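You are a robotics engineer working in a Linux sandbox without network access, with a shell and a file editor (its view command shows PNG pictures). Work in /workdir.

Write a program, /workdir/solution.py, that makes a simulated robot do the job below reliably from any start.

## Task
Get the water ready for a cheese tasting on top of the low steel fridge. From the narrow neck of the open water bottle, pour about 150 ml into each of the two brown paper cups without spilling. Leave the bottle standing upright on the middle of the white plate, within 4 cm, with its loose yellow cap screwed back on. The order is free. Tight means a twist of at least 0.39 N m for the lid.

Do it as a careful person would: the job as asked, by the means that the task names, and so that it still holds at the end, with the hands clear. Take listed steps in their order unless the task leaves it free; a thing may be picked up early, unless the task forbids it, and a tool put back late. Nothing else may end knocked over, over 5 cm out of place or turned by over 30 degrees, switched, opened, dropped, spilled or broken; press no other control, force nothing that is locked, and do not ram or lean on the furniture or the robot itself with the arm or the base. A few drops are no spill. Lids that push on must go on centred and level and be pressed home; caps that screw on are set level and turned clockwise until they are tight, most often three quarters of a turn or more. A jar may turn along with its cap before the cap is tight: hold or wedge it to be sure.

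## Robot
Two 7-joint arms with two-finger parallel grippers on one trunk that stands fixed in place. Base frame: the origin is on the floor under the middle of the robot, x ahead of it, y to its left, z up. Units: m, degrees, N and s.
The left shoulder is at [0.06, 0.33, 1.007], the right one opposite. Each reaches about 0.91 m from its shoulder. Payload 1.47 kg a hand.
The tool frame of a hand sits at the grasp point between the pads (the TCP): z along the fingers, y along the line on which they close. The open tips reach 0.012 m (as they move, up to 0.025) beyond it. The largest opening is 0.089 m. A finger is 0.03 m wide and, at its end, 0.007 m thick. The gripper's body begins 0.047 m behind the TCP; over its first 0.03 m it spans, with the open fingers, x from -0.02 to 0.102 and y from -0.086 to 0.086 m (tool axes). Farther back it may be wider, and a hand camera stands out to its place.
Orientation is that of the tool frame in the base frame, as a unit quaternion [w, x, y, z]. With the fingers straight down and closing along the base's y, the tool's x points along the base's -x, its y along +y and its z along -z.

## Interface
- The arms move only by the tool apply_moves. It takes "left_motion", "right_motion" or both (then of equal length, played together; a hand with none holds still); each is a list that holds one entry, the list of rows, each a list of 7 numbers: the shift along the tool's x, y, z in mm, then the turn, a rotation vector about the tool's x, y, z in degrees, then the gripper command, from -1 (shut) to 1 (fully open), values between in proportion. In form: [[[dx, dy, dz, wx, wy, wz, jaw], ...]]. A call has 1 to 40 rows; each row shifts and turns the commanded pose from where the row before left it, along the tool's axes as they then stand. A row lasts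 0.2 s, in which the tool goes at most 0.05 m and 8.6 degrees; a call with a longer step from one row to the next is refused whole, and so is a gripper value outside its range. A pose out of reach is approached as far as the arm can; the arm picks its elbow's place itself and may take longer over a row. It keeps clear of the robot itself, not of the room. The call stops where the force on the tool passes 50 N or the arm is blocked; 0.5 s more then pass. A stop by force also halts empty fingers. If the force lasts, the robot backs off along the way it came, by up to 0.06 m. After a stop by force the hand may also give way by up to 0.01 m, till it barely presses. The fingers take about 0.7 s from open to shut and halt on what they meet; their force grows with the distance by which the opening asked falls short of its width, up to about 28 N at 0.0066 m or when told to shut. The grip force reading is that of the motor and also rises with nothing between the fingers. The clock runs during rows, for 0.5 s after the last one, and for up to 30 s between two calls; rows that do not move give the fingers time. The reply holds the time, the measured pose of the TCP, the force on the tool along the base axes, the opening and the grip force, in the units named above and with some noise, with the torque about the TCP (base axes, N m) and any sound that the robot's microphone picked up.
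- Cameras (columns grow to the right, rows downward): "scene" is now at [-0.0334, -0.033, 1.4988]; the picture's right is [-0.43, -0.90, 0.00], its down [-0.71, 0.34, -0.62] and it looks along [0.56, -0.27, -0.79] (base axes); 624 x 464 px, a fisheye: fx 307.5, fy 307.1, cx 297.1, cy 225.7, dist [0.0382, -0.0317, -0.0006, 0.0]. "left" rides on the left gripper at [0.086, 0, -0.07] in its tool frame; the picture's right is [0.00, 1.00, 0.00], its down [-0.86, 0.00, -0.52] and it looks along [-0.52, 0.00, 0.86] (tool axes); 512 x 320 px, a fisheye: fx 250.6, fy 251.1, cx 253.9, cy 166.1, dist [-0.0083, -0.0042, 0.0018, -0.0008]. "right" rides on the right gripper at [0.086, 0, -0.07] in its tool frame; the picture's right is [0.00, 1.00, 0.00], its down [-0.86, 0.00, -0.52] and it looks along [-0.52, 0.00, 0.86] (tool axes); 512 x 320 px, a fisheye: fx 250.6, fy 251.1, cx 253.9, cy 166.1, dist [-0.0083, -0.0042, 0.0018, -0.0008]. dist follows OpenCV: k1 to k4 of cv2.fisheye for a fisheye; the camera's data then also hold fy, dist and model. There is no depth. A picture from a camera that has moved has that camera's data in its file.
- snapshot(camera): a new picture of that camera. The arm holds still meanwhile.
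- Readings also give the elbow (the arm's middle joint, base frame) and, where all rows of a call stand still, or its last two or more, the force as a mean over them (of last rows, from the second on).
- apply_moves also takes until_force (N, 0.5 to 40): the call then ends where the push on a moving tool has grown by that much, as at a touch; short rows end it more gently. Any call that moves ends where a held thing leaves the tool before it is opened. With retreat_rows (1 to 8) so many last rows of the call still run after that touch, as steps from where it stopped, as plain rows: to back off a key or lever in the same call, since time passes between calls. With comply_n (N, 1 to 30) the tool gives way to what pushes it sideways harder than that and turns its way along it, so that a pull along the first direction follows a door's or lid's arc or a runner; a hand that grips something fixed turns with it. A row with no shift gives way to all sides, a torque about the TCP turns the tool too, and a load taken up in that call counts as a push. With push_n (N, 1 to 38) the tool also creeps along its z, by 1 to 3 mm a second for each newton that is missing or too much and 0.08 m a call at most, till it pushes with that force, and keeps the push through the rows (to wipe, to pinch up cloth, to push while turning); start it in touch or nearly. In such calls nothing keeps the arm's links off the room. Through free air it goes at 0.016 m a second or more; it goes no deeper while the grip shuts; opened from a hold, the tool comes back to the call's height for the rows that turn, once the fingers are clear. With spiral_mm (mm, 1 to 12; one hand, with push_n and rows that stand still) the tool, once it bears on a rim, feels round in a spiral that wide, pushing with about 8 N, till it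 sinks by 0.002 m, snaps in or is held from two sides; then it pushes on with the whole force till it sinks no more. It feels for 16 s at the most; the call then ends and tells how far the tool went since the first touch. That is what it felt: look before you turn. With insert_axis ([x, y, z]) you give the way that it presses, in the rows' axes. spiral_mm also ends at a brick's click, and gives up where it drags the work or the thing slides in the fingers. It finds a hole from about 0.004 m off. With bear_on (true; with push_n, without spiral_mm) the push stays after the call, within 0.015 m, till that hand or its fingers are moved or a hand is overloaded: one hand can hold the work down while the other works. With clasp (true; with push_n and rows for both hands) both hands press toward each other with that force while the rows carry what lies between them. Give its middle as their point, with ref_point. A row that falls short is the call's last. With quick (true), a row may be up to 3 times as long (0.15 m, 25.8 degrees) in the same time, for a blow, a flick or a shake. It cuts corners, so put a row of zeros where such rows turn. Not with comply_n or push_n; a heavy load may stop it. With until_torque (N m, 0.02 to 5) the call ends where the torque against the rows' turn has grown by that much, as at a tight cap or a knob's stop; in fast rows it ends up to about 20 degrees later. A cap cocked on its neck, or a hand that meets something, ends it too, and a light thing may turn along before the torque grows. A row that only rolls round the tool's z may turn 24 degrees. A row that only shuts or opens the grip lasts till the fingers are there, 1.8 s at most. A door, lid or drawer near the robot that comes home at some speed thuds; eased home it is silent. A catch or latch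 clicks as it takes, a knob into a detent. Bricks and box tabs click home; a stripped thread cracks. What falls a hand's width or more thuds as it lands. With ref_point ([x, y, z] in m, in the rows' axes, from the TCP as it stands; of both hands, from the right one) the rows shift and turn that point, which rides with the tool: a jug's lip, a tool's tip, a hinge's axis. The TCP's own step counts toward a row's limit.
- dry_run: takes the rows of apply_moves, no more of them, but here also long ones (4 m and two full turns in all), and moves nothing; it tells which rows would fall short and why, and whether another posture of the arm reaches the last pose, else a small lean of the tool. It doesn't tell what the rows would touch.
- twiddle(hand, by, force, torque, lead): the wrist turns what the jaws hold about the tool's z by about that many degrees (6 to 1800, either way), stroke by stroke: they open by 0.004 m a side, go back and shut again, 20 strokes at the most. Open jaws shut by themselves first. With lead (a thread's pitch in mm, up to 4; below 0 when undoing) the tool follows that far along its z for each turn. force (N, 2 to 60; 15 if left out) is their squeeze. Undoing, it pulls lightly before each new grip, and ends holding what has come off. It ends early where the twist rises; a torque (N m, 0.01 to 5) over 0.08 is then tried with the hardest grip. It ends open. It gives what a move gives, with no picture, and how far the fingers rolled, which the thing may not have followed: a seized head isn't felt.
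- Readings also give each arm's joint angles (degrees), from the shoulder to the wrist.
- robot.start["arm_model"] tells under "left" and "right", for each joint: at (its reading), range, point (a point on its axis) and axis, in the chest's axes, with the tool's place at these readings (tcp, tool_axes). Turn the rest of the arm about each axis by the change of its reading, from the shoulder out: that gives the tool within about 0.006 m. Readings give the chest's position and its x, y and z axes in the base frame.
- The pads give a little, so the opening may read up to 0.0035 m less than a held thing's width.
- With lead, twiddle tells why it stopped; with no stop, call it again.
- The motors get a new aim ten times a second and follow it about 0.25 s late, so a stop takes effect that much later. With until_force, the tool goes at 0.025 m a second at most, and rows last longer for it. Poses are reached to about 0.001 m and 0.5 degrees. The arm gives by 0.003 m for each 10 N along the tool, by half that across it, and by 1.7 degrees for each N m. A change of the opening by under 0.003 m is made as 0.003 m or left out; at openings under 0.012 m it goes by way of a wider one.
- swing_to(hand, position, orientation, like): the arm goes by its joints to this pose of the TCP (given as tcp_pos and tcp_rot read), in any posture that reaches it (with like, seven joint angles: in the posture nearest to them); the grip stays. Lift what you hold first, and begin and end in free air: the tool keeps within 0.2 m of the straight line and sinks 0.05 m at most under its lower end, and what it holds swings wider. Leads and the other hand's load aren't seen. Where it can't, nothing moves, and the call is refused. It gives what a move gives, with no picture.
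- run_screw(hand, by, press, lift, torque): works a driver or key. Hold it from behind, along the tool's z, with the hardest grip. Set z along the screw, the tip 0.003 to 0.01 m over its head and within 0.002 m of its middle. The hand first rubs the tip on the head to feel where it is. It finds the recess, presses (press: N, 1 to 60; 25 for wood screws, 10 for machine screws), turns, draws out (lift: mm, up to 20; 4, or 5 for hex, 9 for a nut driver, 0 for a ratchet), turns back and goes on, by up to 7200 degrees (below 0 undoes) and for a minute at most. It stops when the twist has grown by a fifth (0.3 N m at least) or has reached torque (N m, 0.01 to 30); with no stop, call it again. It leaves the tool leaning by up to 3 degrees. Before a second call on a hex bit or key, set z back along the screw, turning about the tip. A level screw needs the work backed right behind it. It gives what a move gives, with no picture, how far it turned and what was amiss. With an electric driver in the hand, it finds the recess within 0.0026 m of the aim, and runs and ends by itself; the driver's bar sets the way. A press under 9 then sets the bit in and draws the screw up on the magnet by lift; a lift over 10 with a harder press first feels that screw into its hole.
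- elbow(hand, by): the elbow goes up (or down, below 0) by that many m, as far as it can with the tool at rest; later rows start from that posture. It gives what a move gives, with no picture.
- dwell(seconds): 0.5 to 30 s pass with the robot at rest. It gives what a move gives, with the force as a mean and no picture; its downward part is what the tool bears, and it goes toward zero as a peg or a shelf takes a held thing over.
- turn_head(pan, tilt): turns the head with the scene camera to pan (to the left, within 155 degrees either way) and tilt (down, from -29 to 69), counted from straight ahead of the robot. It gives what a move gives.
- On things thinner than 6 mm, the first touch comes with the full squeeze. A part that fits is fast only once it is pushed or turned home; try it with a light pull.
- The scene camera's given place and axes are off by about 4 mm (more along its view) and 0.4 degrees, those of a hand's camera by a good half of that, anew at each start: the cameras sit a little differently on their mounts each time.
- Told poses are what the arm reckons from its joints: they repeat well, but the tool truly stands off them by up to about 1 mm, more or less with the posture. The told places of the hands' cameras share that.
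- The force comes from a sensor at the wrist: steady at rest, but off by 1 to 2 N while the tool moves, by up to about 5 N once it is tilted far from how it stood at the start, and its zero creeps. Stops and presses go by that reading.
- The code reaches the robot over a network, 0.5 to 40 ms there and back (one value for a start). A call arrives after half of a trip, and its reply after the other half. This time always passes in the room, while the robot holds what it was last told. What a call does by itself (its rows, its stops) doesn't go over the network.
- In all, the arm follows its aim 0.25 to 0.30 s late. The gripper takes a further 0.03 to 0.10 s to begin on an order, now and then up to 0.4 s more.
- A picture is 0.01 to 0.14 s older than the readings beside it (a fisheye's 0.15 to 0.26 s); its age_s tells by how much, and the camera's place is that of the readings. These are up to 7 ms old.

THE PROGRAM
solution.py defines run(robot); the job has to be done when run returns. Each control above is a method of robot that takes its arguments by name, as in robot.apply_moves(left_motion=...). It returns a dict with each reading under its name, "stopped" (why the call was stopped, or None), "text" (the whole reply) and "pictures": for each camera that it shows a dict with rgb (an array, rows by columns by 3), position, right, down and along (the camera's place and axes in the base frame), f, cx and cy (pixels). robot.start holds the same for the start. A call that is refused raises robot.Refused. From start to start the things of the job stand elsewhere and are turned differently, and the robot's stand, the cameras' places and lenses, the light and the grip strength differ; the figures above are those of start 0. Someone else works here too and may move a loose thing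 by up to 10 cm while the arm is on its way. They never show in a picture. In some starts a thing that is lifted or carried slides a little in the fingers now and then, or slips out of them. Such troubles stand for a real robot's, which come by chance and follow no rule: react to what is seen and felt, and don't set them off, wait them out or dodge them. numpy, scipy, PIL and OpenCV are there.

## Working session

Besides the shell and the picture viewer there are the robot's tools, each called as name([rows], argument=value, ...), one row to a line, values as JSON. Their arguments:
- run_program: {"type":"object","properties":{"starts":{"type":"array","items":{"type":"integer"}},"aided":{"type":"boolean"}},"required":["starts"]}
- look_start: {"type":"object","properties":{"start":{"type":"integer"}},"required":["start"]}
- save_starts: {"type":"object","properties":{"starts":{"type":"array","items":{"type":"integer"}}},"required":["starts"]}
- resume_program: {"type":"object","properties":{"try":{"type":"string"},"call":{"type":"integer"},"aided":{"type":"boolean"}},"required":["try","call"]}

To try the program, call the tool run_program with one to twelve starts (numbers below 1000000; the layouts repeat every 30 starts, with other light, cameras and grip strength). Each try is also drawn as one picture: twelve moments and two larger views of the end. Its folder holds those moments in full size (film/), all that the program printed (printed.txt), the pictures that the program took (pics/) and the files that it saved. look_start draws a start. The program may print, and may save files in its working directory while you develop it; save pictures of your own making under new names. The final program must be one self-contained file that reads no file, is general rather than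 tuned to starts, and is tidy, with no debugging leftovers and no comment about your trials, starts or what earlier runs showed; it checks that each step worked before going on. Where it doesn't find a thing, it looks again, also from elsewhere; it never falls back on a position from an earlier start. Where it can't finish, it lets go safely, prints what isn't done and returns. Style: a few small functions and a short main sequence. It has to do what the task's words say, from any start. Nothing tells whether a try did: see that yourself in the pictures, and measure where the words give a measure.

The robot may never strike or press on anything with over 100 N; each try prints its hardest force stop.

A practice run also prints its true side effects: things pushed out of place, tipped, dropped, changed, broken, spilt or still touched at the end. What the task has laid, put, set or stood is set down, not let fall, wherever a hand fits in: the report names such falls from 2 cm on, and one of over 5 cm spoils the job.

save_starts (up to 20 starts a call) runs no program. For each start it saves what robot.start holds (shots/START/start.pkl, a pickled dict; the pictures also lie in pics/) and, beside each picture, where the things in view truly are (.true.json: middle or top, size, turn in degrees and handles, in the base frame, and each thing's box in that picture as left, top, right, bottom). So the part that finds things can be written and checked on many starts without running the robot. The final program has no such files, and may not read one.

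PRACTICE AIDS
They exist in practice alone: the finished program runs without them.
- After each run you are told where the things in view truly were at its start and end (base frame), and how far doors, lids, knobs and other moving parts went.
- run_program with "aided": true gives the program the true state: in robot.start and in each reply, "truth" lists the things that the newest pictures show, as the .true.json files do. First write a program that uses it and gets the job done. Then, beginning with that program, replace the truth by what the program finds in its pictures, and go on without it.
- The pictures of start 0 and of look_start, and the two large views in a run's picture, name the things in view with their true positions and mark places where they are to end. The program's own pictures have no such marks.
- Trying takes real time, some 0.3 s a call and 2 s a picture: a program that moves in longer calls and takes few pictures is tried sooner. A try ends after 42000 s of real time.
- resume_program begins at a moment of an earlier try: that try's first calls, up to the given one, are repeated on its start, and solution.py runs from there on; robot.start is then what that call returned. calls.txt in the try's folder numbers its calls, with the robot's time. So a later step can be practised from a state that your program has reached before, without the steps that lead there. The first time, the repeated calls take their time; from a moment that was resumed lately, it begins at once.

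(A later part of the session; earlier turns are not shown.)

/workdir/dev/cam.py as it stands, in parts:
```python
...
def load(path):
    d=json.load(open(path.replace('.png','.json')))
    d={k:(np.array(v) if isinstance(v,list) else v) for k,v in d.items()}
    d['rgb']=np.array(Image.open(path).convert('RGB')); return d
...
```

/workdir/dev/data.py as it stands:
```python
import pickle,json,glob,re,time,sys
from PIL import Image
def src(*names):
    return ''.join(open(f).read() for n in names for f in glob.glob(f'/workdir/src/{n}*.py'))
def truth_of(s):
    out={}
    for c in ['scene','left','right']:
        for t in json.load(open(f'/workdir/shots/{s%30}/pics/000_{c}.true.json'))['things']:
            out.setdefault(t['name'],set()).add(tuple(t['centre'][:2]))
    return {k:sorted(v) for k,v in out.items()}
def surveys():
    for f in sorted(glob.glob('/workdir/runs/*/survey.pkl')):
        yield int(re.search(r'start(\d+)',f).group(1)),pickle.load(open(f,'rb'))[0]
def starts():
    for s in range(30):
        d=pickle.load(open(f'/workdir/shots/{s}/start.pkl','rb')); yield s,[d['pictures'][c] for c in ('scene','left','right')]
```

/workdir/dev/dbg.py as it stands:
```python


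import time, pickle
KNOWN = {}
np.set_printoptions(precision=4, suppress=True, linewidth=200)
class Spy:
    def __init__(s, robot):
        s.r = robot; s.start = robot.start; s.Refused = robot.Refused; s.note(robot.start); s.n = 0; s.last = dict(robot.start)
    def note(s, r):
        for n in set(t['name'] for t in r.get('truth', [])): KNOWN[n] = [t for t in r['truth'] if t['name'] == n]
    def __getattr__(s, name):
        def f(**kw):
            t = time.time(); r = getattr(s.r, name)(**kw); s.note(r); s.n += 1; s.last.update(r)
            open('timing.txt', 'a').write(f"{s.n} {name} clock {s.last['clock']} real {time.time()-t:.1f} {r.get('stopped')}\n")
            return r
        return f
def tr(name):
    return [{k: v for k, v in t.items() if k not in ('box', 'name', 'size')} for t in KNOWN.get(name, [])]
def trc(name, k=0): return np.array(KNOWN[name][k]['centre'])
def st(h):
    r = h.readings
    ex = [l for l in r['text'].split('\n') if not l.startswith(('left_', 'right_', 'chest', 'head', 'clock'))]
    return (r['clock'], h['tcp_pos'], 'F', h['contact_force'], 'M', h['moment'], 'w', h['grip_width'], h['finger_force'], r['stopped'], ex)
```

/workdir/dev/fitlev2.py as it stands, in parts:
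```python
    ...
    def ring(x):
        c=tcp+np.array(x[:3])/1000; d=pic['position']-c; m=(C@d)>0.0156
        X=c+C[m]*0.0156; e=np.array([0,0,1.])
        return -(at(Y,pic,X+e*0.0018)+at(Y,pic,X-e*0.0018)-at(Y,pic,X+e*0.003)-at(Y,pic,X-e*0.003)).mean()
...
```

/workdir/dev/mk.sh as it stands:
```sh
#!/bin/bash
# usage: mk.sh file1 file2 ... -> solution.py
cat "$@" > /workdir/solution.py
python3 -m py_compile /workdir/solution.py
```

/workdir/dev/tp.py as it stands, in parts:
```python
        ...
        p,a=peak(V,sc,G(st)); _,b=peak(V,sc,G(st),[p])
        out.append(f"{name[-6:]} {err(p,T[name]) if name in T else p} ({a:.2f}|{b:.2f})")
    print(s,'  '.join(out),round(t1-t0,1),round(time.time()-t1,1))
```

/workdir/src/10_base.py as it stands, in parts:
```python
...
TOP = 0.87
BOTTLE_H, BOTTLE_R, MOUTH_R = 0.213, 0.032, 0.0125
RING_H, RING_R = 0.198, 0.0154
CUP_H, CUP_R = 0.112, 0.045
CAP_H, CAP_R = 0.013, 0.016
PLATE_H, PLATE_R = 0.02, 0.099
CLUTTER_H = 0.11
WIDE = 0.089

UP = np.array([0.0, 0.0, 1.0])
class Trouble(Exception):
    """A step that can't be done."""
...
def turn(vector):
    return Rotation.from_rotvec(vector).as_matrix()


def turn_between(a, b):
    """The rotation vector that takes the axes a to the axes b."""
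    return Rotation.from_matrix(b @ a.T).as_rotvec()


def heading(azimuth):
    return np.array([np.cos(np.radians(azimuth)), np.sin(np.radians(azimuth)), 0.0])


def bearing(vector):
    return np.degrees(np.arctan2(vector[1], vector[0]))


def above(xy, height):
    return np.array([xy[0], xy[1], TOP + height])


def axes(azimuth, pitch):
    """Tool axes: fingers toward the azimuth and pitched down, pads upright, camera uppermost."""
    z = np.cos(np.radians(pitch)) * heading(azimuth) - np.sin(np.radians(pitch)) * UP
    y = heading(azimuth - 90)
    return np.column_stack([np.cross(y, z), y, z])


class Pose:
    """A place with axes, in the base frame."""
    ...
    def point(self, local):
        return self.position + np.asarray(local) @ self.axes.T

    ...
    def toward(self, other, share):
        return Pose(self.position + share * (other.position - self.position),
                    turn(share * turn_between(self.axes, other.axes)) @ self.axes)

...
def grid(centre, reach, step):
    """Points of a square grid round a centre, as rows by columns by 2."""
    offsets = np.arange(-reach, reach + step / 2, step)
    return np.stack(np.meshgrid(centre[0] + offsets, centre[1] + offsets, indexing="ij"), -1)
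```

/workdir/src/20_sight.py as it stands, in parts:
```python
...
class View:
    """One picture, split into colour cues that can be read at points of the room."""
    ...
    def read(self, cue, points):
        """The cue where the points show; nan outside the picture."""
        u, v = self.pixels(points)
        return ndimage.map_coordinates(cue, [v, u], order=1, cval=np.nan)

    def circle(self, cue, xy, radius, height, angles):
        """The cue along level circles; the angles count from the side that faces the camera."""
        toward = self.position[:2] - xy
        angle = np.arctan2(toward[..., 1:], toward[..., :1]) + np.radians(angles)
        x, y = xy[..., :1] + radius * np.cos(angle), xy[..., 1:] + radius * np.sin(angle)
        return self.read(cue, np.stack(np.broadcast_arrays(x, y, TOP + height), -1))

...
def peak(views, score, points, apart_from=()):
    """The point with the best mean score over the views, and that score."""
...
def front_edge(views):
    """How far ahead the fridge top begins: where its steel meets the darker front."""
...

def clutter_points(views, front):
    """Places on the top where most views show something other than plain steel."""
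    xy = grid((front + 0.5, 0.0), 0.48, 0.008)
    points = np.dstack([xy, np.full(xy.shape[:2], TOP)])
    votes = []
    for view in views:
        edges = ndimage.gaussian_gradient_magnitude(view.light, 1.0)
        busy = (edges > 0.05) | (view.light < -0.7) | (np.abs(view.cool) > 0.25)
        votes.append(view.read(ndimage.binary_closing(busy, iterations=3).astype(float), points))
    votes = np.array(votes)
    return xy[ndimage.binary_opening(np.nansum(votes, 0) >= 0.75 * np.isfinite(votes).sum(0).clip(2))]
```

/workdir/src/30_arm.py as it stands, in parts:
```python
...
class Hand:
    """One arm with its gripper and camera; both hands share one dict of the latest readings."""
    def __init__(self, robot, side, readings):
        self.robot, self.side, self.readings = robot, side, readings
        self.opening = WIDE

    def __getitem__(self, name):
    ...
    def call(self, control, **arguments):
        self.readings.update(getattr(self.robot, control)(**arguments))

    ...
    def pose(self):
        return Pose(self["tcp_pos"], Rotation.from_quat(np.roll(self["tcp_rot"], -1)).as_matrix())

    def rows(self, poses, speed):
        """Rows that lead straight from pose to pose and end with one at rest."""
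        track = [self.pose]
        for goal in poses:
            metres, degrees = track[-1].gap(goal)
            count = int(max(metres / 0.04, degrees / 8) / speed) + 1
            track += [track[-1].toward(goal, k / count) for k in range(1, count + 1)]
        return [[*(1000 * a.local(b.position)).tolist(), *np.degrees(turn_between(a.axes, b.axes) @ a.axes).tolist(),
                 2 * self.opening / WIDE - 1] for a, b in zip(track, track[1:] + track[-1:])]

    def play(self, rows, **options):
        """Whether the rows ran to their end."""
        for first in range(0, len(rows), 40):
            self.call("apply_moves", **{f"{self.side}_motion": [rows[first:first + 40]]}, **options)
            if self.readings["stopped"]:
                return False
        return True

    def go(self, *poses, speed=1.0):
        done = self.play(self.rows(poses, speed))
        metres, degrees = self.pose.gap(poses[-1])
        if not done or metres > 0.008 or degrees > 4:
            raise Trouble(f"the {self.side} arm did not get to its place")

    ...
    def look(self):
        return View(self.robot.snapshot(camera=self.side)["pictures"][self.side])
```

View /workdir/view/a.png

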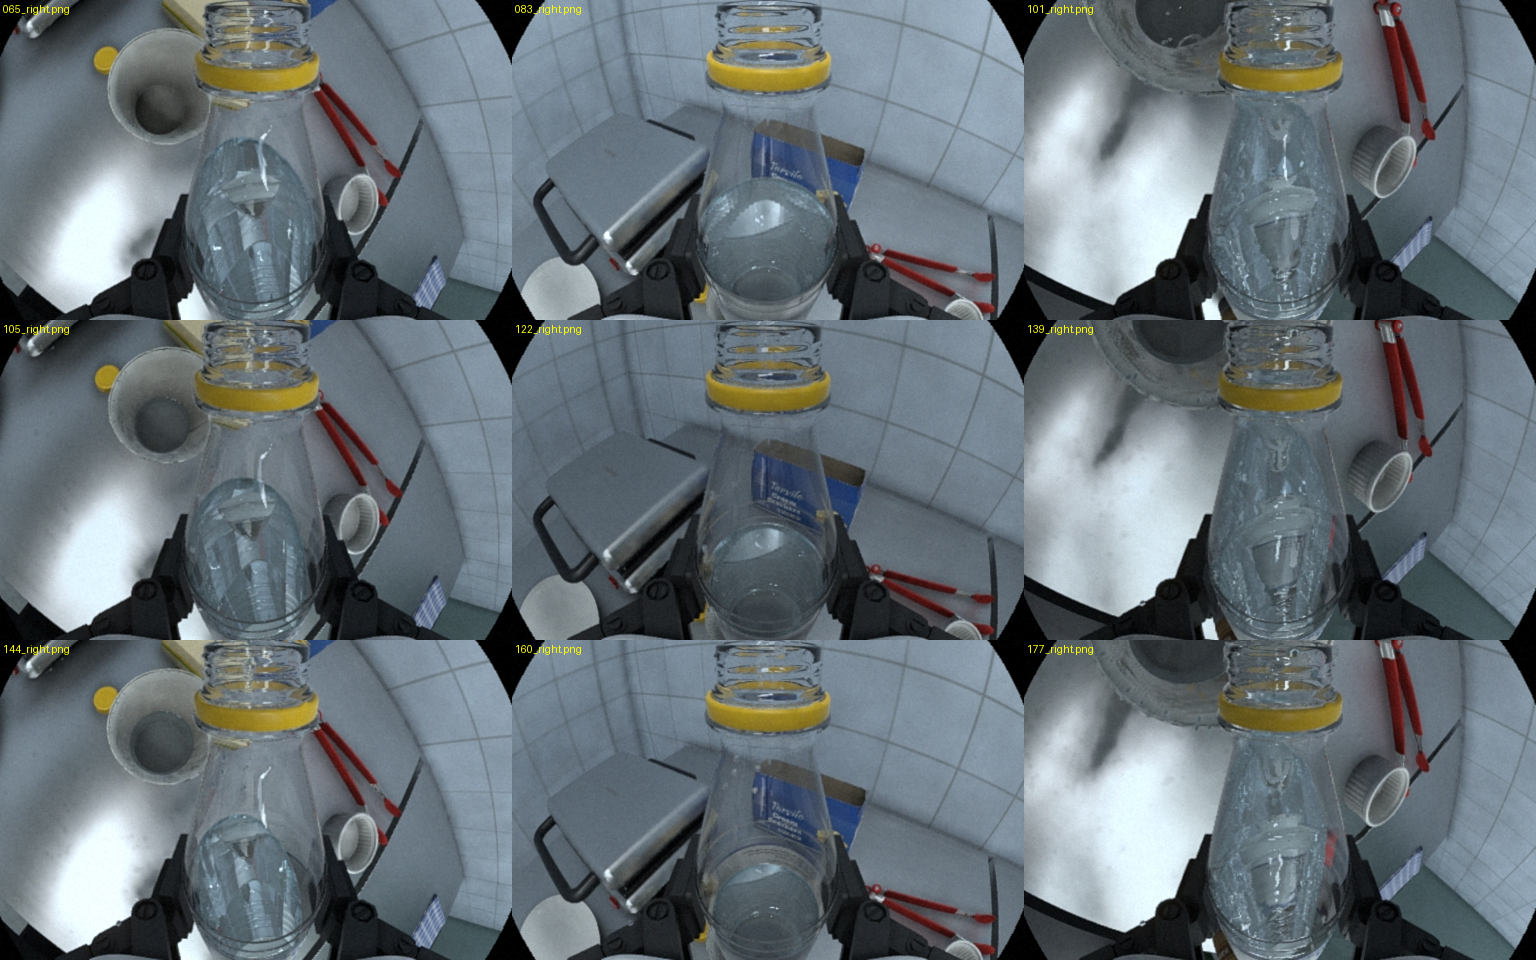

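```bash
cd /workdir && python - <<'E'
import pickle,numpy as np
for s in range(30):
    d=pickle.load(open(f'/workdir/shots/{s}/start.pkl','rb'))
    print(s,d['left_tcp_pos'],d['right_tcp_pos'],d['left_joint angles'][6],d['right_joint angles'][6],d['chest position'],d['head pan, tilt'])
E
cat > dev/e7.py <<'E'
def run(robot):
    rd=dict(robot.start); L=Hand(robot,'left',rd); R=Hand(robot,'right',rd); pics=[]
    L.call('turn_head',pan=0,tilt=45)
    park=lambda sg:Pose([0.33,sg*0.34,1.36],axes(-sg*20,45))
    for h,sg in ((L,1),(R,-1)):
        h.go(Pose([0.36,sg*0.27,1.27],h.pose.axes),Pose([0.36,sg*0.29,1.27],axes(-sg*100,80)),park(sg))
        print(h['joint angles'],h['elbow'])
    for h,sg in ((L,1),(R,-1)):
        for p in (Pose([0.42,sg*0.25,1.27],axes(-sg*20,28)),Pose([0.40,sg*0.10,1.27],axes(-sg*10,28)),park(sg)):
            h.go(p); pics.append(h.look().picture)
        print(h['joint angles'],h['elbow'])
    pics.append(robot.snapshot(camera='scene')['pictures']['scene'])
    pickle.dump((pics,{k:v for k,v in rd.items() if k!='pictures'}),open('survey2.pkl','wb'))
E
dev/mk.sh src/10_base.py src/20_sight.py src/30_arm.py dev/dbg.py dev/e7.py
```

```text
0 [0.379, 0.0998, 1.1936] [0.293, -0.1282, 1.3098] -141.9 -139.3 [-0.0001, 0.0001, 1.0071] [-25.7, 51.8]
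1 [0.3382, 0.1972, 1.2419] [0.3626, -0.1484, 1.2536] -137.9 -142.3 [-0.0, -0.0, 1.0071] [7.1, 32.2]
2 [0.3077, 0.2432, 1.2476] [0.3142, -0.0598, 1.2391] -136.6 -134.4 [-0.0, -0.0001, 1.007] [24.9, 27.6]
3 [0.3564, 0.1622, 1.2529] [0.2892, -0.1366, 1.2874] -143.8 -138.7 [-0.0001, 0.0, 1.0069] [0.4, 40.4]
4 [0.2963, 0.1208, 1.2618] [0.2922, -0.1301, 1.3105] -138.3 -138.8 [-0.0, -0.0, 1.0069] [-4.1, 28.3]
5 [0.3691, 0.1307, 1.2506] [0.2593, -0.1882, 1.3006] -145.2 -137.3 [0.0001, 0.0, 1.007] [-19.3, 32.1]
6 [0.3187, 0.2275, 1.2721] [0.3044, -0.1012, 1.2901] -128.5 -137.5 [0.0, -0.0, 1.007] [-10.4, 40.3]
7 [0.3383, 0.1965, 1.2466] [0.2948, -0.1245, 1.295] -132.5 -139.1 [-0.0001, 0.0, 1.0071] [-7.5, 36.3]
8 [0.2889, 0.1385, 1.2767] [0.298, -0.1184, 1.2597] -138.2 -137.8 [-0.0002, 0.0001, 1.0071] [-3.1, 23.6]
9 [0.3216, 0.2232, 1.2804] [0.3116, -0.0729, 1.2749] -140.5 -135.0 [-0.0001, -0.0, 1.0069] [20.2, 56.0]
10 [0.3119, 0.0747, 1.2605] [0.2945, -0.1255, 1.3073] -135.4 -139.2 [-0.0, 0.0001, 1.0071] [-8.5, 48.4]
11 [0.3479, 0.1806, 1.2193] [0.2972, -0.1206, 1.3058] -143.5 -138.8 [-0.0002, -0.0001, 1.0071] [3.9, 49.1]
12 [0.3107, 0.0786, 1.2492] [0.3393, -0.1959, 1.239] -136.2 -136.1 [-0.0, 0.0, 1.007] [-10.0, 28.0]
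13 [0.3539, 0.1671, 1.2466] [0.3014, -0.1096, 1.2834] -142.7 -138.2 [-0.0001, 0.0001, 1.0071] [-10.6, 32.0]
14 [0.2959, 0.1224, 1.2762] [0.3674, -0.1353, 1.2389] -137.3 -143.4 [-0.0, -0.0001, 1.0072] [-14.7, 60.2]
15 [0.2921, 0.1319, 1.3001] [0.3402, -0.1941, 1.2437] -139.0 -138.6 [-0.0, 0.0001, 1.0068] [25.9, 59.4]
16 [0.3542, 0.168, 1.1935] [0.2834, -0.1494, 1.2864] -137.0 -137.6 [0.0001, -0.0001, 1.007] [19.1, 52.3]
17 [0.3604, 0.1533, 1.2154] [0.3593, -0.1563, 1.2221] -141.6 -140.6 [-0.0, -0.0, 1.0072] [-8.3, 49.5]
18 [0.3669, 0.1366, 1.2261] [0.2863, -0.1436, 1.3132] -141.8 -138.1 [-0.0002, -0.0001, 1.0071] [-4.3, 49.1]
19 [0.3796, 0.0972, 1.233] [0.2866, -0.1441, 1.2737] -144.3 -137.7 [0.0001, 0.0003, 1.0069] [10.1, 51.7]
20 [0.3605, 0.1539, 1.2451] [0.3619, -0.1494, 1.2205] -144.6 -140.8 [-0.0001, -0.0, 1.0069] [-17.2, 58.4]
21 [0.3631, 0.1465, 1.2513] [0.288, -0.1399, 1.3128] -145.0 -140.3 [-0.0001, -0.0001, 1.0069] [18.8, 45.6]
22 [0.3566, 0.162, 1.2337] [0.2973, -0.119, 1.281] -144.0 -138.0 [0.0, 0.0002, 1.0072] [-12.0, 52.8]
23 [0.2792, 0.1575, 1.2811] [0.3857, -0.0676, 1.1938] -136.1 -141.5 [-0.0001, 0.0001, 1.0071] [19.2, 48.6]
24 [0.4069, 0.2201, 1.2314] [0.3752, -0.1134, 1.219] -139.0 -143.4 [0.0002, -0.0, 1.007] [14.0, 39.9]
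25 [0.3421, 0.1911, 1.2156] [0.3131, -0.0683, 1.2361] -133.8 -135.2 [-0.0001, -0.0001, 1.0069] [15.3, 25.7]
26 [0.3026, 0.1056, 1.2989] [0.3513, -0.1742, 1.2616] -137.7 -139.1 [0.0001, -0.0, 1.0071] [14.1, 63.4]
27 [0.3766, 0.1069, 1.2151] [0.3457, -0.1836, 1.2221] -144.1 -138.2 [0.0, -0.0001, 1.0069] [14.6, 25.7]
28 [0.3139, 0.0665, 1.2703] [0.2786, -0.1586, 1.2998] -134.6 -137.9 [-0.0, -0.0001, 1.0073] [-0.4, 48.3]
29 [0.2959, 0.123, 1.2821] [0.3009, -0.1094, 1.256] -138.3 -137.8 [0.0001, -0.0001, 1.0071] [-3.8, 37.3]
```

run_program(starts=[0,1,2,3,7,8,13,15,20,21,23,29])

```text
start 0: the program ran to its end; ended at 25 s after 16 calls; force stops 0; side effects: none; picture: runs/012_start0/film.png
truly, at the start (base frame, m): water bottle middle [0.837, 0.019, 0.976], turned 166.0 degrees; paper cup middle [0.649, -0.131, 0.926], turned 106.0 degrees; paper cup middle [0.581, -0.381, 0.926], turned 124.0 degrees; tasting plate middle [0.528, 0.202, 0.88], turned 163.0 degrees
truly, at the end (base frame, m): water bottle middle [0.837, 0.019, 0.976], turned 166.0 degrees; paper cup middle [0.649, -0.131, 0.926], turned 106.0 degrees; paper cup middle [0.581, -0.381, 0.926], turned 124.0 degrees; tasting plate middle [0.528, 0.202, 0.88], turned 163.0 degrees
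[-2.6, -49.8, -7.5, 106.5, 14.8, 82.8, -26.0] [-0.1299, 0.3279, 1.2361]
[-9.2, -49.3, -5.9, 106.4, 19.3, 84.1, -29.8] [-0.1269, -0.3049, 1.238]
[-1.1, -50.5, -7.7, 107.0, 13.5, 82.1, -24.9] [-0.133, 0.333, 1.2329]
[-8.2, -49.4, -6.4, 106.4, 18.9, 83.9, -29.4] [-0.127, -0.3091, 1.237]

start 1: the program ran to its end; ended at 24 s after 16 calls; force stops 0; side effects: none; picture: runs/012_start1/film.png
truly, at the start (base frame, m): water bottle middle [0.522, 0.086, 0.976], turned -18.0 degrees; paper cup middle [0.663, 0.03, 0.926], turned -153.0 degrees; paper cup middle [0.459, -0.28, 0.926], turned -147.0 degrees; tasting plate middle [0.463, 0.288, 0.88], turned 163.0 degrees; sandwich press switch middle [0.601, 0.25, 0.898], turned to -7.0 degrees (shut -7.0, open 7.0); dial middle [0.642, -0.22, 0.918], turned to 0.0 degrees (shut 0.0, open 355.0)
truly, at the end (base frame, m): water bottle middle [0.522, 0.086, 0.976], turned -18.0 degrees; paper cup middle [0.663, 0.03, 0.926], turned -153.0 degrees; paper cup middle [0.459, -0.28, 0.926], turned -147.0 degrees; tasting plate middle [0.463, 0.288, 0.88], turned 163.0 degrees
truly, parts that move: sandwich press switch turns from -7 (shut) to 7 (open) degrees: -7 at the start, -7 to -7 on the way, -7 at the end; dial turns from 0 (shut) to 355 (open) degrees: 0 at the start, 0 to 0 on the way, 0 at the end; sandwich press lid turns from 0 (shut) to 100 (open) degrees: -0 at the start, -0 to -0 on the way, -0 at the end
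[15.8, -52.3, -11.7, 107.0, 1.6, 80.8, -14.9] [-0.1302, 0.395, 1.2269]
[8.2, -50.8, -10.1, 106.5, 7.1, 81.6, -19.6] [-0.1309, -0.3669, 1.232]
[15.4, -52.1, -11.6, 106.8, 1.9, 80.9, -15.0] [-0.13, 0.393, 1.227]
[9.1, -51.4, -10.4, 107.1, 6.7, 81.2, -19.1] [-0.133, -0.37, 1.2301]

start 2: the program ran to its end; ended at 24 s after 16 calls; force stops 0; side effects: none; picture: runs/012_start2/film.png
truly, at the start (base frame, m): water bottle middle [0.522, 0.099, 0.976], turned -75.0 degrees; paper cup middle [0.843, 0.045, 0.926], turned -9.0 degrees; paper cup middle [0.543, -0.026, 0.926], turned -88.0 degrees; tasting plate middle [0.572, 0.407, 0.88], turned -143.0 degrees
truly, at the end (base frame, m): water bottle middle [0.522, 0.099, 0.976], turned -75.0 degrees; paper cup middle [0.843, 0.045, 0.926], turned -9.0 degrees; paper cup middle [0.543, -0.026, 0.926], turned -88.0 degrees; tasting plate middle [0.572, 0.407, 0.88], turned -143.0 degrees
[17.2, -52.5, -11.8, 106.8, 0.4, 80.9, -13.8] [-0.1291, 0.3999, 1.226]
[-10.7, -49.1, -5.7, 106.2, 20.4, 84.5, -30.6] [-0.125, -0.3, 1.238]
[16.7, -52.7, -12.0, 107.3, 1.1, 80.7, -14.2] [-0.1298, 0.3989, 1.225]
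[-9.6, -48.8, -6.0, 105.8, 19.7, 84.6, -30.3] [-0.1241, -0.3039, 1.2387]

start 3: the program ran to its end; ended at 23 s after 16 calls; force stops 0; side effects: none; picture: runs/012_start3/film.png
truly, at the start (base frame, m): water bottle middle [0.504, -0.033, 0.976], turned 97.0 degrees; paper cup middle [0.669, -0.113, 0.926], turned 71.0 degrees; paper cup middle [0.515, -0.175, 0.926], turned 176.0 degrees; tasting plate middle [0.523, 0.328, 0.88], turned -139.0 degrees
truly, at the end (base frame, m): water bottle middle [0.504, -0.033, 0.976], turned 97.0 degrees; paper cup middle [0.669, -0.113, 0.926], turned 71.0 degrees; paper cup middle [0.515, -0.175, 0.926], turned 176.0 degrees; tasting plate middle [0.523, 0.328, 0.88], turned -139.0 degrees
[5.1, -50.7, -9.4, 106.7, 9.4, 81.7, -21.3] [-0.1319, 0.356, 1.233]
[-5.4, -49.4, -6.9, 106.3, 16.9, 83.5, -27.8] [-0.128, -0.318, 1.2372]
[5.4, -50.9, -9.5, 107.0, 9.3, 81.6, -21.4] [-0.133, 0.3571, 1.232]
[-4.4, -49.7, -7.1, 106.5, 16.2, 83.2, -27.2] [-0.13, -0.322, 1.2359]

start 7: the program ran to its end; ended at 24 s after 16 calls; force stops 0; side effects: none; picture: runs/012_start7/film.png
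truly, at the start (base frame, m): water bottle middle [0.767, -0.015, 0.976], turned -90.0 degrees; paper cup middle [0.536, -0.03, 0.926], turned -110.0 degrees; paper cup middle [0.612, -0.256, 0.926], turned -112.0 degrees; tasting plate middle [0.535, 0.416, 0.88], turned 5.0 degrees
truly, at the end (base frame, m): water bottle middle [0.767, -0.015, 0.976], turned -90.0 degrees; paper cup middle [0.536, -0.03, 0.926], turned -110.0 degrees; paper cup middle [0.612, -0.256, 0.926], turned -112.0 degrees; tasting plate middle [0.535, 0.416, 0.88], turned 5.0 degrees
[22.4, -53.7, -12.9, 107.2, -3.4, 80.8, -10.4] [-0.1261, 0.4189, 1.2219]
[-8.9, -48.9, -6.0, 105.8, 19.1, 84.5, -29.7] [-0.125, -0.3072, 1.2389]
[21.8, -53.6, -12.6, 107.2, -3.3, 80.6, -10.6] [-0.126, 0.4168, 1.222]
[-8.1, -48.9, -6.4, 106.0, 18.7, 84.2, -29.6] [-0.126, -0.3101, 1.239]

start 8: the program ran to its end; ended at 24 s after 16 calls; force stops 0; side effects: none; picture: runs/012_start8/film.png
truly, at the start (base frame, m): water bottle middle [0.677, -0.016, 0.976], turned 148.0 degrees; paper cup middle [0.8, -0.124, 0.926], turned 68.0 degrees; paper cup middle [0.538, -0.093, 0.926], turned 3.0 degrees; tasting plate middle [0.526, 0.241, 0.88], turned 65.0 degrees
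truly, at the end (base frame, m): water bottle middle [0.677, -0.016, 0.976], turned 148.0 degrees; paper cup middle [0.8, -0.124, 0.926], turned 68.0 degrees; paper cup middle [0.538, -0.093, 0.926], turned 3.0 degrees; tasting plate middle [0.526, 0.241, 0.88], turned 65.0 degrees
[-4.0, -49.4, -7.2, 106.1, 15.9, 83.5, -26.8] [-0.1291, 0.3241, 1.2372]
[-6.5, -49.2, -6.5, 106.0, 17.3, 83.9, -28.0] [-0.127, -0.315, 1.2381]
[-3.4, -49.7, -7.4, 106.5, 15.4, 83.0, -26.5] [-0.13, 0.3261, 1.2362]
[-5.0, -49.6, -7.1, 106.6, 16.6, 83.0, -27.6] [-0.129, -0.3201, 1.237]

start 13: the program ran to its end; ended at 24 s after 16 calls; force stops 0; side effects: none; picture: runs/012_start13/film.png
truly, at the start (base frame, m): water bottle middle [0.695, 0.029, 0.976], turned 160.0 degrees; paper cup middle [0.732, -0.25, 0.926], turned 8.0 degrees; paper cup middle [0.709, -0.111, 0.926], turned -165.0 degrees; tasting plate middle [0.596, 0.265, 0.88], turned -110.0 degrees
truly, at the end (base frame, m): water bottle middle [0.695, 0.029, 0.976], turned 160.0 degrees; paper cup middle [0.732, -0.25, 0.926], turned 8.0 degrees; paper cup middle [0.709, -0.111, 0.926], turned -165.0 degrees; tasting plate middle [0.596, 0.265, 0.88], turned -110.0 degrees
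[7.2, -51.0, -9.7, 106.9, 7.8, 81.5, -20.2] [-0.133, 0.3633, 1.2321]
[-10.3, -48.9, -5.8, 106.1, 20.2, 84.6, -30.6] [-0.1249, -0.302, 1.2391]
[8.0, -51.0, -9.9, 106.6, 7.1, 81.5, -19.5] [-0.1321, 0.3661, 1.2321]
[-9.4, -49.2, -5.9, 106.4, 19.4, 84.1, -30.0] [-0.126, -0.3049, 1.2379]

start 15: the program ran to its end; ended at 24 s after 16 calls; force stops 0; side effects: none; picture: runs/012_start15/film.png
truly, at the start (base frame, m): water bottle middle [0.667, -0.043, 0.976], turned -147.0 degrees; paper cup middle [0.811, -0.175, 0.926], turned -38.0 degrees; paper cup middle [0.487, -0.198, 0.926], turned 117.0 degrees; tasting plate middle [0.532, 0.341, 0.88], turned -172.0 degrees
truly, at the end (base frame, m): water bottle middle [0.667, -0.043, 0.976], turned -147.0 degrees; paper cup middle [0.811, -0.175, 0.926], turned -38.0 degrees; paper cup middle [0.487, -0.198, 0.926], turned 117.0 degrees; tasting plate middle [0.532, 0.341, 0.88], turned -172.0 degrees
[-7.4, -49.3, -6.4, 106.2, 18.1, 84.0, -28.5] [-0.1271, 0.3122, 1.2379]
[13.8, -52.0, -11.1, 107.0, 3.0, 80.8, -15.8] [-0.1309, -0.387, 1.2281]
[-6.1, -49.7, -6.8, 106.7, 17.3, 83.4, -27.6] [-0.1289, 0.316, 1.2359]
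[14.8, -52.5, -11.4, 107.2, 2.2, 80.9, -15.4] [-0.132, -0.3912, 1.2261]

start 20: the program ran to its end; ended at 24 s after 16 calls; force stops 0; side effects: none; picture: runs/012_start20/film.png
truly, at the start (base frame, m): water bottle middle [0.472, -0.06, 0.976], turned -97.0 degrees; paper cup middle [0.602, 0.026, 0.926], turned 163.0 degrees; paper cup middle [0.534, -0.206, 0.926], turned 49.0 degrees; tasting plate middle [0.58, 0.201, 0.88], turned 2.0 degrees
truly, at the end (base frame, m): water bottle middle [0.472, -0.06, 0.976], turned -97.0 degrees; paper cup middle [0.602, 0.026, 0.926], turned 163.0 degrees; paper cup middle [0.534, -0.206, 0.926], turned 49.0 degrees; tasting plate middle [0.58, 0.201, 0.88], turned 2.0 degrees
[0.7, -49.7, -8.4, 106.1, 12.6, 82.7, -24.4] [-0.13, 0.34, 1.236]
[8.3, -51.2, -10.1, 106.8, 7.2, 81.3, -19.4] [-0.133, -0.368, 1.2311]
[2.7, -50.7, -8.8, 107.0, 11.1, 81.9, -22.9] [-0.1331, 0.3471, 1.233]
[9.2, -51.7, -10.2, 107.3, 6.3, 81.0, -19.0] [-0.134, -0.371, 1.229]

start 21: the program ran to its end; ended at 24 s after 16 calls; force stops 0; side effects: none; picture: runs/012_start21/film.png
truly, at the start (base frame, m): water bottle middle [0.771, 0.097, 0.976], turned 137.0 degrees; paper cup middle [0.713, -0.092, 0.926], turned 138.0 degrees; paper cup middle [0.579, -0.325, 0.926], turned 118.0 degrees; tasting plate middle [0.525, 0.287, 0.88], turned 179.0 degrees
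truly, at the end (base frame, m): water bottle middle [0.771, 0.097, 0.976], turned 137.0 degrees; paper cup middle [0.713, -0.092, 0.926], turned 138.0 degrees; paper cup middle [0.579, -0.325, 0.926], turned 118.0 degrees; tasting plate middle [0.525, 0.287, 0.88], turned 179.0 degrees
[-1.0, -49.8, -7.9, 106.3, 13.7, 82.7, -24.9] [-0.13, 0.3339, 1.236]
[-9.2, -49.2, -6.1, 106.5, 19.5, 84.0, -29.8] [-0.1259, -0.3052, 1.2382]
[0.5, -50.2, -8.4, 106.7, 12.8, 82.2, -24.3] [-0.132, 0.3401, 1.2339]
[-8.1, -49.0, -6.2, 105.9, 18.5, 84.2, -28.9] [-0.1261, -0.3091, 1.239]

start 23: the program ran to its end; ended at 25 s after 16 calls; force stops 0; side effects: none; picture: runs/012_start23/film.png
truly, at the start (base frame, m): water bottle middle [0.503, 0.077, 0.976], turned -81.0 degrees; paper cup middle [0.728, 0.161, 0.926], turned -123.0 degrees; paper cup middle [0.472, -0.176, 0.926], turned 171.0 degrees; tasting plate middle [0.545, 0.389, 0.88], turned 27.0 degrees
truly, at the end (base frame, m): water bottle middle [0.503, 0.077, 0.976], turned -81.0 degrees; paper cup middle [0.728, 0.161, 0.926], turned -123.0 degrees; paper cup middle [0.472, -0.176, 0.926], turned 171.0 degrees; tasting plate middle [0.545, 0.389, 0.88], turned 27.0 degrees
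[1.9, -50.2, -8.4, 106.5, 11.4, 82.3, -23.3] [-0.132, 0.3441, 1.234]
[-15.0, -48.8, -4.4, 105.9, 23.0, 85.7, -33.1] [-0.12, -0.286, 1.2402]
[3.5, -50.5, -8.9, 106.7, 10.4, 81.7, -22.6] [-0.132, 0.3501, 1.233]
[-13.7, -49.0, -5.0, 106.3, 22.5, 85.0, -32.8] [-0.1229, -0.2901, 1.239]

start 29: the program ran to its end; ended at 24 s after 16 calls; force stops 0; side effects: none; picture: runs/012_start29/film.png
truly, at the start (base frame, m): water bottle middle [0.806, 0.078, 0.976], turned -15.0 degrees; paper cup middle [0.842, -0.044, 0.926], turned -35.0 degrees; paper cup middle [0.556, -0.268, 0.926], turned 151.0 degrees; tasting plate middle [0.539, 0.383, 0.88], turned 130.0 degrees
truly, at the end (base frame, m): water bottle middle [0.806, 0.078, 0.976], turned -15.0 degrees; paper cup middle [0.842, -0.044, 0.926], turned -35.0 degrees; paper cup middle [0.556, -0.268, 0.926], turned 151.0 degrees; tasting plate middle [0.539, 0.383, 0.88], turned 130.0 degrees
[-7.0, -49.1, -6.5, 105.9, 17.7, 84.1, -28.6] [-0.1268, 0.313, 1.2379]
[-8.0, -49.1, -6.2, 106.1, 18.6, 84.0, -29.2] [-0.1261, -0.3099, 1.238]
[-5.6, -49.2, -6.9, 106.0, 17.0, 83.7, -27.9] [-0.1271, 0.3179, 1.238]
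[-7.1, -49.5, -6.4, 106.5, 17.8, 83.5, -28.6] [-0.1281, -0.3121, 1.2372]
```

```bash
cd /workdir && cat > src/40_plan.py <<'E'


# ---------------------------------------------------------------- planning

def balls(hand, pose, opening, load):
    """Rows of x, y, z and radius that enclose the gripper, its load, the wrist and the forearm."""
    finger = opening / 2
    parts = [(0, finger + 0.004, 0.004, 0.017), (0, finger + 0.016, -0.04, 0.022), (0, 0.04, -0.075, 0.03),
             (0, 0.016, -0.11, 0.04), (0.092, 0, -0.072, 0.024), (0, 0, -0.17, 0.045), (0, 0, -0.22, 0.048),
             (WRIST[0], 0.015, WRIST[2], 0.05)]
    local = np.array([*parts, *np.multiply(parts, [1, -1, 1, 1]), *load])
    wrist = pose.point(WRIST)
    inward = (hand.shoulder - wrist) / np.linalg.norm(hand.shoulder - wrist)
    forearm = [(*(wrist + along * inward), 0.045) for along in (0.07, 0.14, 0.21)]
    return np.vstack([np.column_stack([pose.point(local[:, :3]), local[:, 3]]), forearm])


def bottle_balls(pitch, held_at):
    """The bottle in the axes of a tool that holds it at that pitch and height."""
    axis = UP @ axes(0, pitch)
    return [(*((h - held_at) * axis), r) for h, r in ((0.025, 0.037), (0.065, 0.034), (0.105, 0.034), (0.145, 0.029))]


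def room(spheres, pillars, front):
    """The least gap from the spheres to upright pillars (x, y, radius, height), and from the big ones to the top."""
    height, radius = spheres[:, 2:3] - TOP, spheres[:, 3:]
    apart = np.linalg.norm(spheres[:, None, :2] - pillars[:, :2], axis=2) - pillars[:, 2]
    to_pillars = np.hypot(apart.clip(0), (height - pillars[:, 3]).clip(0)) - radius
    to_top = np.hypot((front - spheres[:, :1]).clip(0), height.clip(0)) - radius
    return min(to_pillars.min(), to_top[radius > 0.039].min())


def choose(hand, ways, pillars, front, opening, load=()):
    """Of ways (bonus, poses, label), the poses and label of a roomy one that the arm can follow."""
    rated = []
    for bonus, poses, label in ways:
        slack = min(hand.slack(pose) for pose in poses)
        if slack > 0.003:
            gap = min(room(balls(hand, pose, opening, load), pillars, front) for pose in poses)
            if gap > 0:
                rated.append((bonus + min(gap, 0.035) + 0.5 * min(slack, 0.04), poses, label))
    for _, poses, label in sorted(rated, key=lambda way: -way[0])[:25]:
        if hand.can_follow(poses):
            return poses, label
    raise Trouble(f"there is no free way for the {hand.side} arm")


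def azimuths(hand, xy, spread, step):
    """Directions for the fingers, each with a small bonus for pointing away from the shoulder."""
    straight = bearing(xy - hand.shoulder[:2])
    return [(straight + off, -0.0002 * abs(off)) for off in range(-spread, spread + 1, step)]


def side_pose(xy, height, azimuth, pitch, ahead=0.0):
    return Pose(above(xy, height) - ahead * heading(azimuth), axes(azimuth, pitch))


def cap_pose(xy, height, azimuth, pitch):
    """The tool with the lowest corner of its fingers beside a cap whose foot is at that height."""
    frame = axes(azimuth, pitch)
    back = 0.015 if pitch > 85 else 0.009
    return Pose(above(xy, height + 0.002) - frame @ FINGER_CORNER - back * heading(azimuth), frame)


def tipped(azimuth, pitch, side, tilt):
    """Tool axes that tip the bottle forward, at the angle side to the left of the fingers."""
    return turn(np.radians(tilt) * heading(azimuth + side + 90)) @ axes(azimuth, pitch)


def peering_pose(cup, azimuth, pitch, side):
    """The camera looks into the cup, past the neck of a bottle that can't run yet."""
    side = np.copysign(40, side)
    frame = tipped(azimuth, pitch, side, 45)
    return Pose(above(cup, 0.33) - 0.07 * heading(azimuth + side) - frame @ CAMERA, frame)


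def pouring_pose(cup, azimuth, pitch, side, ring, tilt):
    """The lip of the bottle hangs just over the cup; ring is where the tool has the neck's ring."""
    frame, forward = tipped(azimuth, pitch, side, tilt), heading(azimuth + side)
    sin, cos = np.sin(np.radians(tilt)), np.cos(np.radians(tilt))
    lip = above(cup, max(CUP_H + 0.02, 0.06 + BOTTLE_H * cos + 0.02 * sin)) - 0.016 * forward
    from_ring = (BOTTLE_H - RING_H) * (sin * forward + cos * UP) + MOUTH_R * (cos * forward - sin * UP)
    return Pose(lip - from_ring - frame @ ring, frame)
E
python - <<'E'
s=open('/workdir/src/10_base.py').read()
s=s.replace("WIDE = 0.089\n","""
# The hand, in its tool frame.
WIDE = 0.089
CAMERA, WRIST, FINGER_CORNER = (0.086, 0, -0.07), (-0.076, 0, -0.247), (-0.015, 0, 0.0245)
ARM_LENGTH = 0.649
""")
open('/workdir/src/10_base.py','w').write(s)
s=open('/workdir/src/30_arm.py').read()
s=s.replace('''        self.opening = WIDE
''','''        self.shoulder = np.add(readings["chest position"], readings["arm_model"][side]["point"][0])
        self.opening = WIDE
''')
old=s[s.index("    def rows("):s.index("    def play(")]
new='''    def slack(self, pose):
        """How much farther the arm could stretch."""
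        return ARM_LENGTH - np.linalg.norm(pose.point(WRIST) - self.shoulder)

    def rows(self, poses, speed):
        """Rows that lead straight from pose to pose and end with one at rest."""
        track = [self.pose]
        for goal in poses:
            metres, degrees = track[-1].gap(goal)
            count = int(max(metres / 0.04, degrees / 8) / speed) + 1
            track += [track[-1].toward(goal, k / count) for k in range(1, count + 1)]
        return [[*(1000 * a.local(b.position)).tolist(), *np.degrees(turn_between(a.axes, b.axes) @ a.axes).tolist(),
                 2 * self.opening / WIDE - 1] for a, b in zip(track, track[1:] + track[-1:])]

    def can_follow(self, poses):
        return "fall short" not in self.robot.dry_run(**{f"{self.side}_motion": [self.rows(poses, np.inf)]})["text"]

'''
s=s.replace(old,new)
open('/workdir/src/30_arm.py','w').write(s)

s=open('/workdir/src/20_sight.py').read()
old=s[s.index("def clutter_points"):]
new='''def clutter_points(views, front, known):
    """Places on the top where most views show something other than steel or the known pillars."""
    xy = grid((front + 0.5, 0.0), 0.48, 0.008)
    points = np.dstack([xy, np.full(xy.shape[:2], TOP)])
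    votes = []
    for view in views:
        edges = ndimage.gaussian_gradient_magnitude(view.light, 1.0)
        busy = (edges > 0.05) | (view.light < -0.7) | (np.abs(view.cool) > 0.25)
        vote = view.read(ndimage.binary_closing(busy, iterations=3).astype(float), points)
        for x, y, radius, height in known:
            for share in np.linspace(0, height, 8) / (view.position[2] - TOP):
                vote[np.linalg.norm(xy + share * (view.position[:2] - xy) - (x, y), axis=2) < radius + 0.016] = np.nan
        votes.append(vote)
    votes = np.array(votes)
    filled = ndimage.binary_opening(np.nansum(votes, 0) >= 0.75 * np.isfinite(votes).sum(0).clip(2))
    return xy[::2, ::2][filled[::2, ::2]]
'''
s=s.replace(old,new)
open('/workdir/src/20_sight.py','w').write(s)
E
cat >> dev/data.py <<'E'
def surveys2():
    for f in sorted(glob.glob('/workdir/runs/*/survey2.pkl')):
        yield (int(re.search(r'start(\d+)',f).group(1)),*pickle.load(open(f,'rb')))
E
cat > dev/tq.py <<'E'
import sys; sys.path.insert(0,'dev')
from data import *
exec(src('10','20'))
np.set_printoptions(precision=3,suppress=True,linewidth=200)
def err(p,ts): return round(1000*min(np.linalg.norm(p-t) for t in ts))
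out={}; ims=[]
for s,pics,rd in surveys2():
    V=[View(p) for p in pics]; T=truth_of(s)
    G=lambda st:grid((0.66,0.02),0.56,st)[int(0.2/st):-int(0.2/st)]
    c1,s1=peak(V,cup_score,G(0.01)); c2,s2=peak(V,cup_score,G(0.01),[c1]); c3,s3=peak(V,cup_score,G(0.01),[c1,c2])
    r1,q1=peak(V[:-1],rim_score,grid(c1,0.03,0.002)); r2,q2=peak(V[:-1],rim_score,grid(c2,0.03,0.002))
    txt=[f"cups ({s1:.2f} {s2:.2f} | {s3:.2f}) rim {err(r1,T['paper cup'])},{err(r2,T['paper cup'])} ({q1:.2f} {q2:.2f})"]; P={'cups':[r1,r2]}
    for name,sc,st in (('water bottle',bottle_score,0.005),('tasting plate',plate_score,0.008),('lid',cap_score,0.006)):
        p,a=peak(V,sc,G(st)); _,b=peak(V,sc,G(st),[p]); P[name]=p
        txt.append(f"{name[-6:]} {err(p,T[name]) if name in T else p} ({a:.2f}|{b:.2f})")
    f=front_edge(V); known=[(*r1,CUP_R,CUP_H),(*r2,CUP_R,CUP_H),(*P['water bottle'],BOTTLE_R,BOTTLE_H),(*P['lid'],CAP_R,CAP_H),(*P['tasting plate'],PLATE_R,PLATE_H)]
    cl=clutter_points(V,f,known); out[s]=(P,f,cl,known,rd)
    print(s,'  '.join(txt),round(f,3),len(cl))
    im=np.full((400,500,3),255,np.uint8); px=lambda p:(int(250-p[1]*500),int(400-(p[0]-0.3)*500))
    for p in cl: cv2.circle(im,px(p),3,(90,90,90),-1)
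    for k in known: cv2.circle(im,px(k),int(k[2]*500),(255,0,0),1)
    cv2.line(im,px((f,-0.5)),px((f,0.5)),(0,0,255)); cv2.putText(im,str(s),(5,390),0,0.7,(0,0,0)); cv2.rectangle(im,(0,0),(499,399),(0,0,0)); ims.append(im)
pickle.dump(out,open('dev/scenes.pkl','wb'))
Image.fromarray(np.vstack([np.hstack(ims[i:i+4]) for i in (0,4,8)])).resize((1400,840)).save('view/a.png')
E
python dev/tq.py
```

```text
0 cups (1.06 1.02 | 0.33) rim 4,3 (0.61 0.69)  bottle 3 (0.44|0.08)   plate 4 (0.85|0.33)  lid [0.706 0.018] (0.73|0.14) 0.422 612
1 cups (0.93 0.69 | 0.39) rim 9,7 (0.51 0.64)  bottle 3 (0.73|0.18)   plate 6 (0.75|0.33)  lid [0.664 0.12 ] (0.61|0.11) 0.378 432
13 cups (1.11 1.08 | 0.32) rim 3,2 (0.65 0.58)  bottle 1 (0.49|0.14)   plate 9 (0.88|0.32)  lid [0.766 0.126] (0.42|0.04) 0.474 598
15 cups (1.09 0.74 | 0.34) rim 3,1 (0.78 0.70)  bottle 4 (0.68|0.11)   plate 1 (0.92|0.36)  lid [0.712 0.072] (0.74|0.11) 0.418 574
2 cups (1.13 0.75 | 0.30) rim 8,5 (0.62 0.68)  bottle 3 (0.76|0.21)   plate 9 (0.89|0.33)  lid [0.766 0.12 ] (0.61|0.08) 0.47 591
20 cups (0.92 0.71 | 0.32) rim 3,2 (0.63 0.64)  bottle 5 (0.51|0.17)   plate 3 (0.84|0.31)  lid [0.712 0.066] (0.53|0.07) 0.422 612
21 cups (1.02 0.82 | 0.40) rim 6,8 (0.60 0.54)  bottle 5 (0.45|0.13)   plate 8 (0.88|0.38)  lid [0.712 0.024] (0.62|0.07) 0.426 581
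23 cups (1.09 0.48 | 0.34) rim 3,3 (0.76 0.60)  bottle 4 (0.66|0.20)   plate 9 (0.88|0.39)  lid [0.706 0.072] (0.66|0.09) 0.422 497
29 cups (1.13 0.82 | 0.26) rim 6,7 (0.63 0.63)  bottle 4 (0.48|0.22)   plate 10 (0.86|0.31)  lid [0.712 0.12 ] (0.63|0.06) 0.426 494
3 cups (1.08 0.64 | 0.32) rim 3,3 (0.64 0.63)  bottle 6 (0.63|0.05)   plate 10 (0.89|0.38)  lid [0.712 0.072] (0.71|0.09) 0.422 547
7 cups (0.93 0.84 | 0.34) rim 4,6 (0.68 0.67)  bottle 3 (0.89|0.17)   plate 6 (0.90|0.33)  lid [0.664 0.072] (0.75|0.11) 0.374 597
8 cups (1.10 0.95 | 0.32) rim 6,4 (0.73 0.67)  bottle 3 (0.54|0.13)   plate 4 (0.82|0.32)  lid [0.712 0.072] (0.67|0.06) 0.43 614
```

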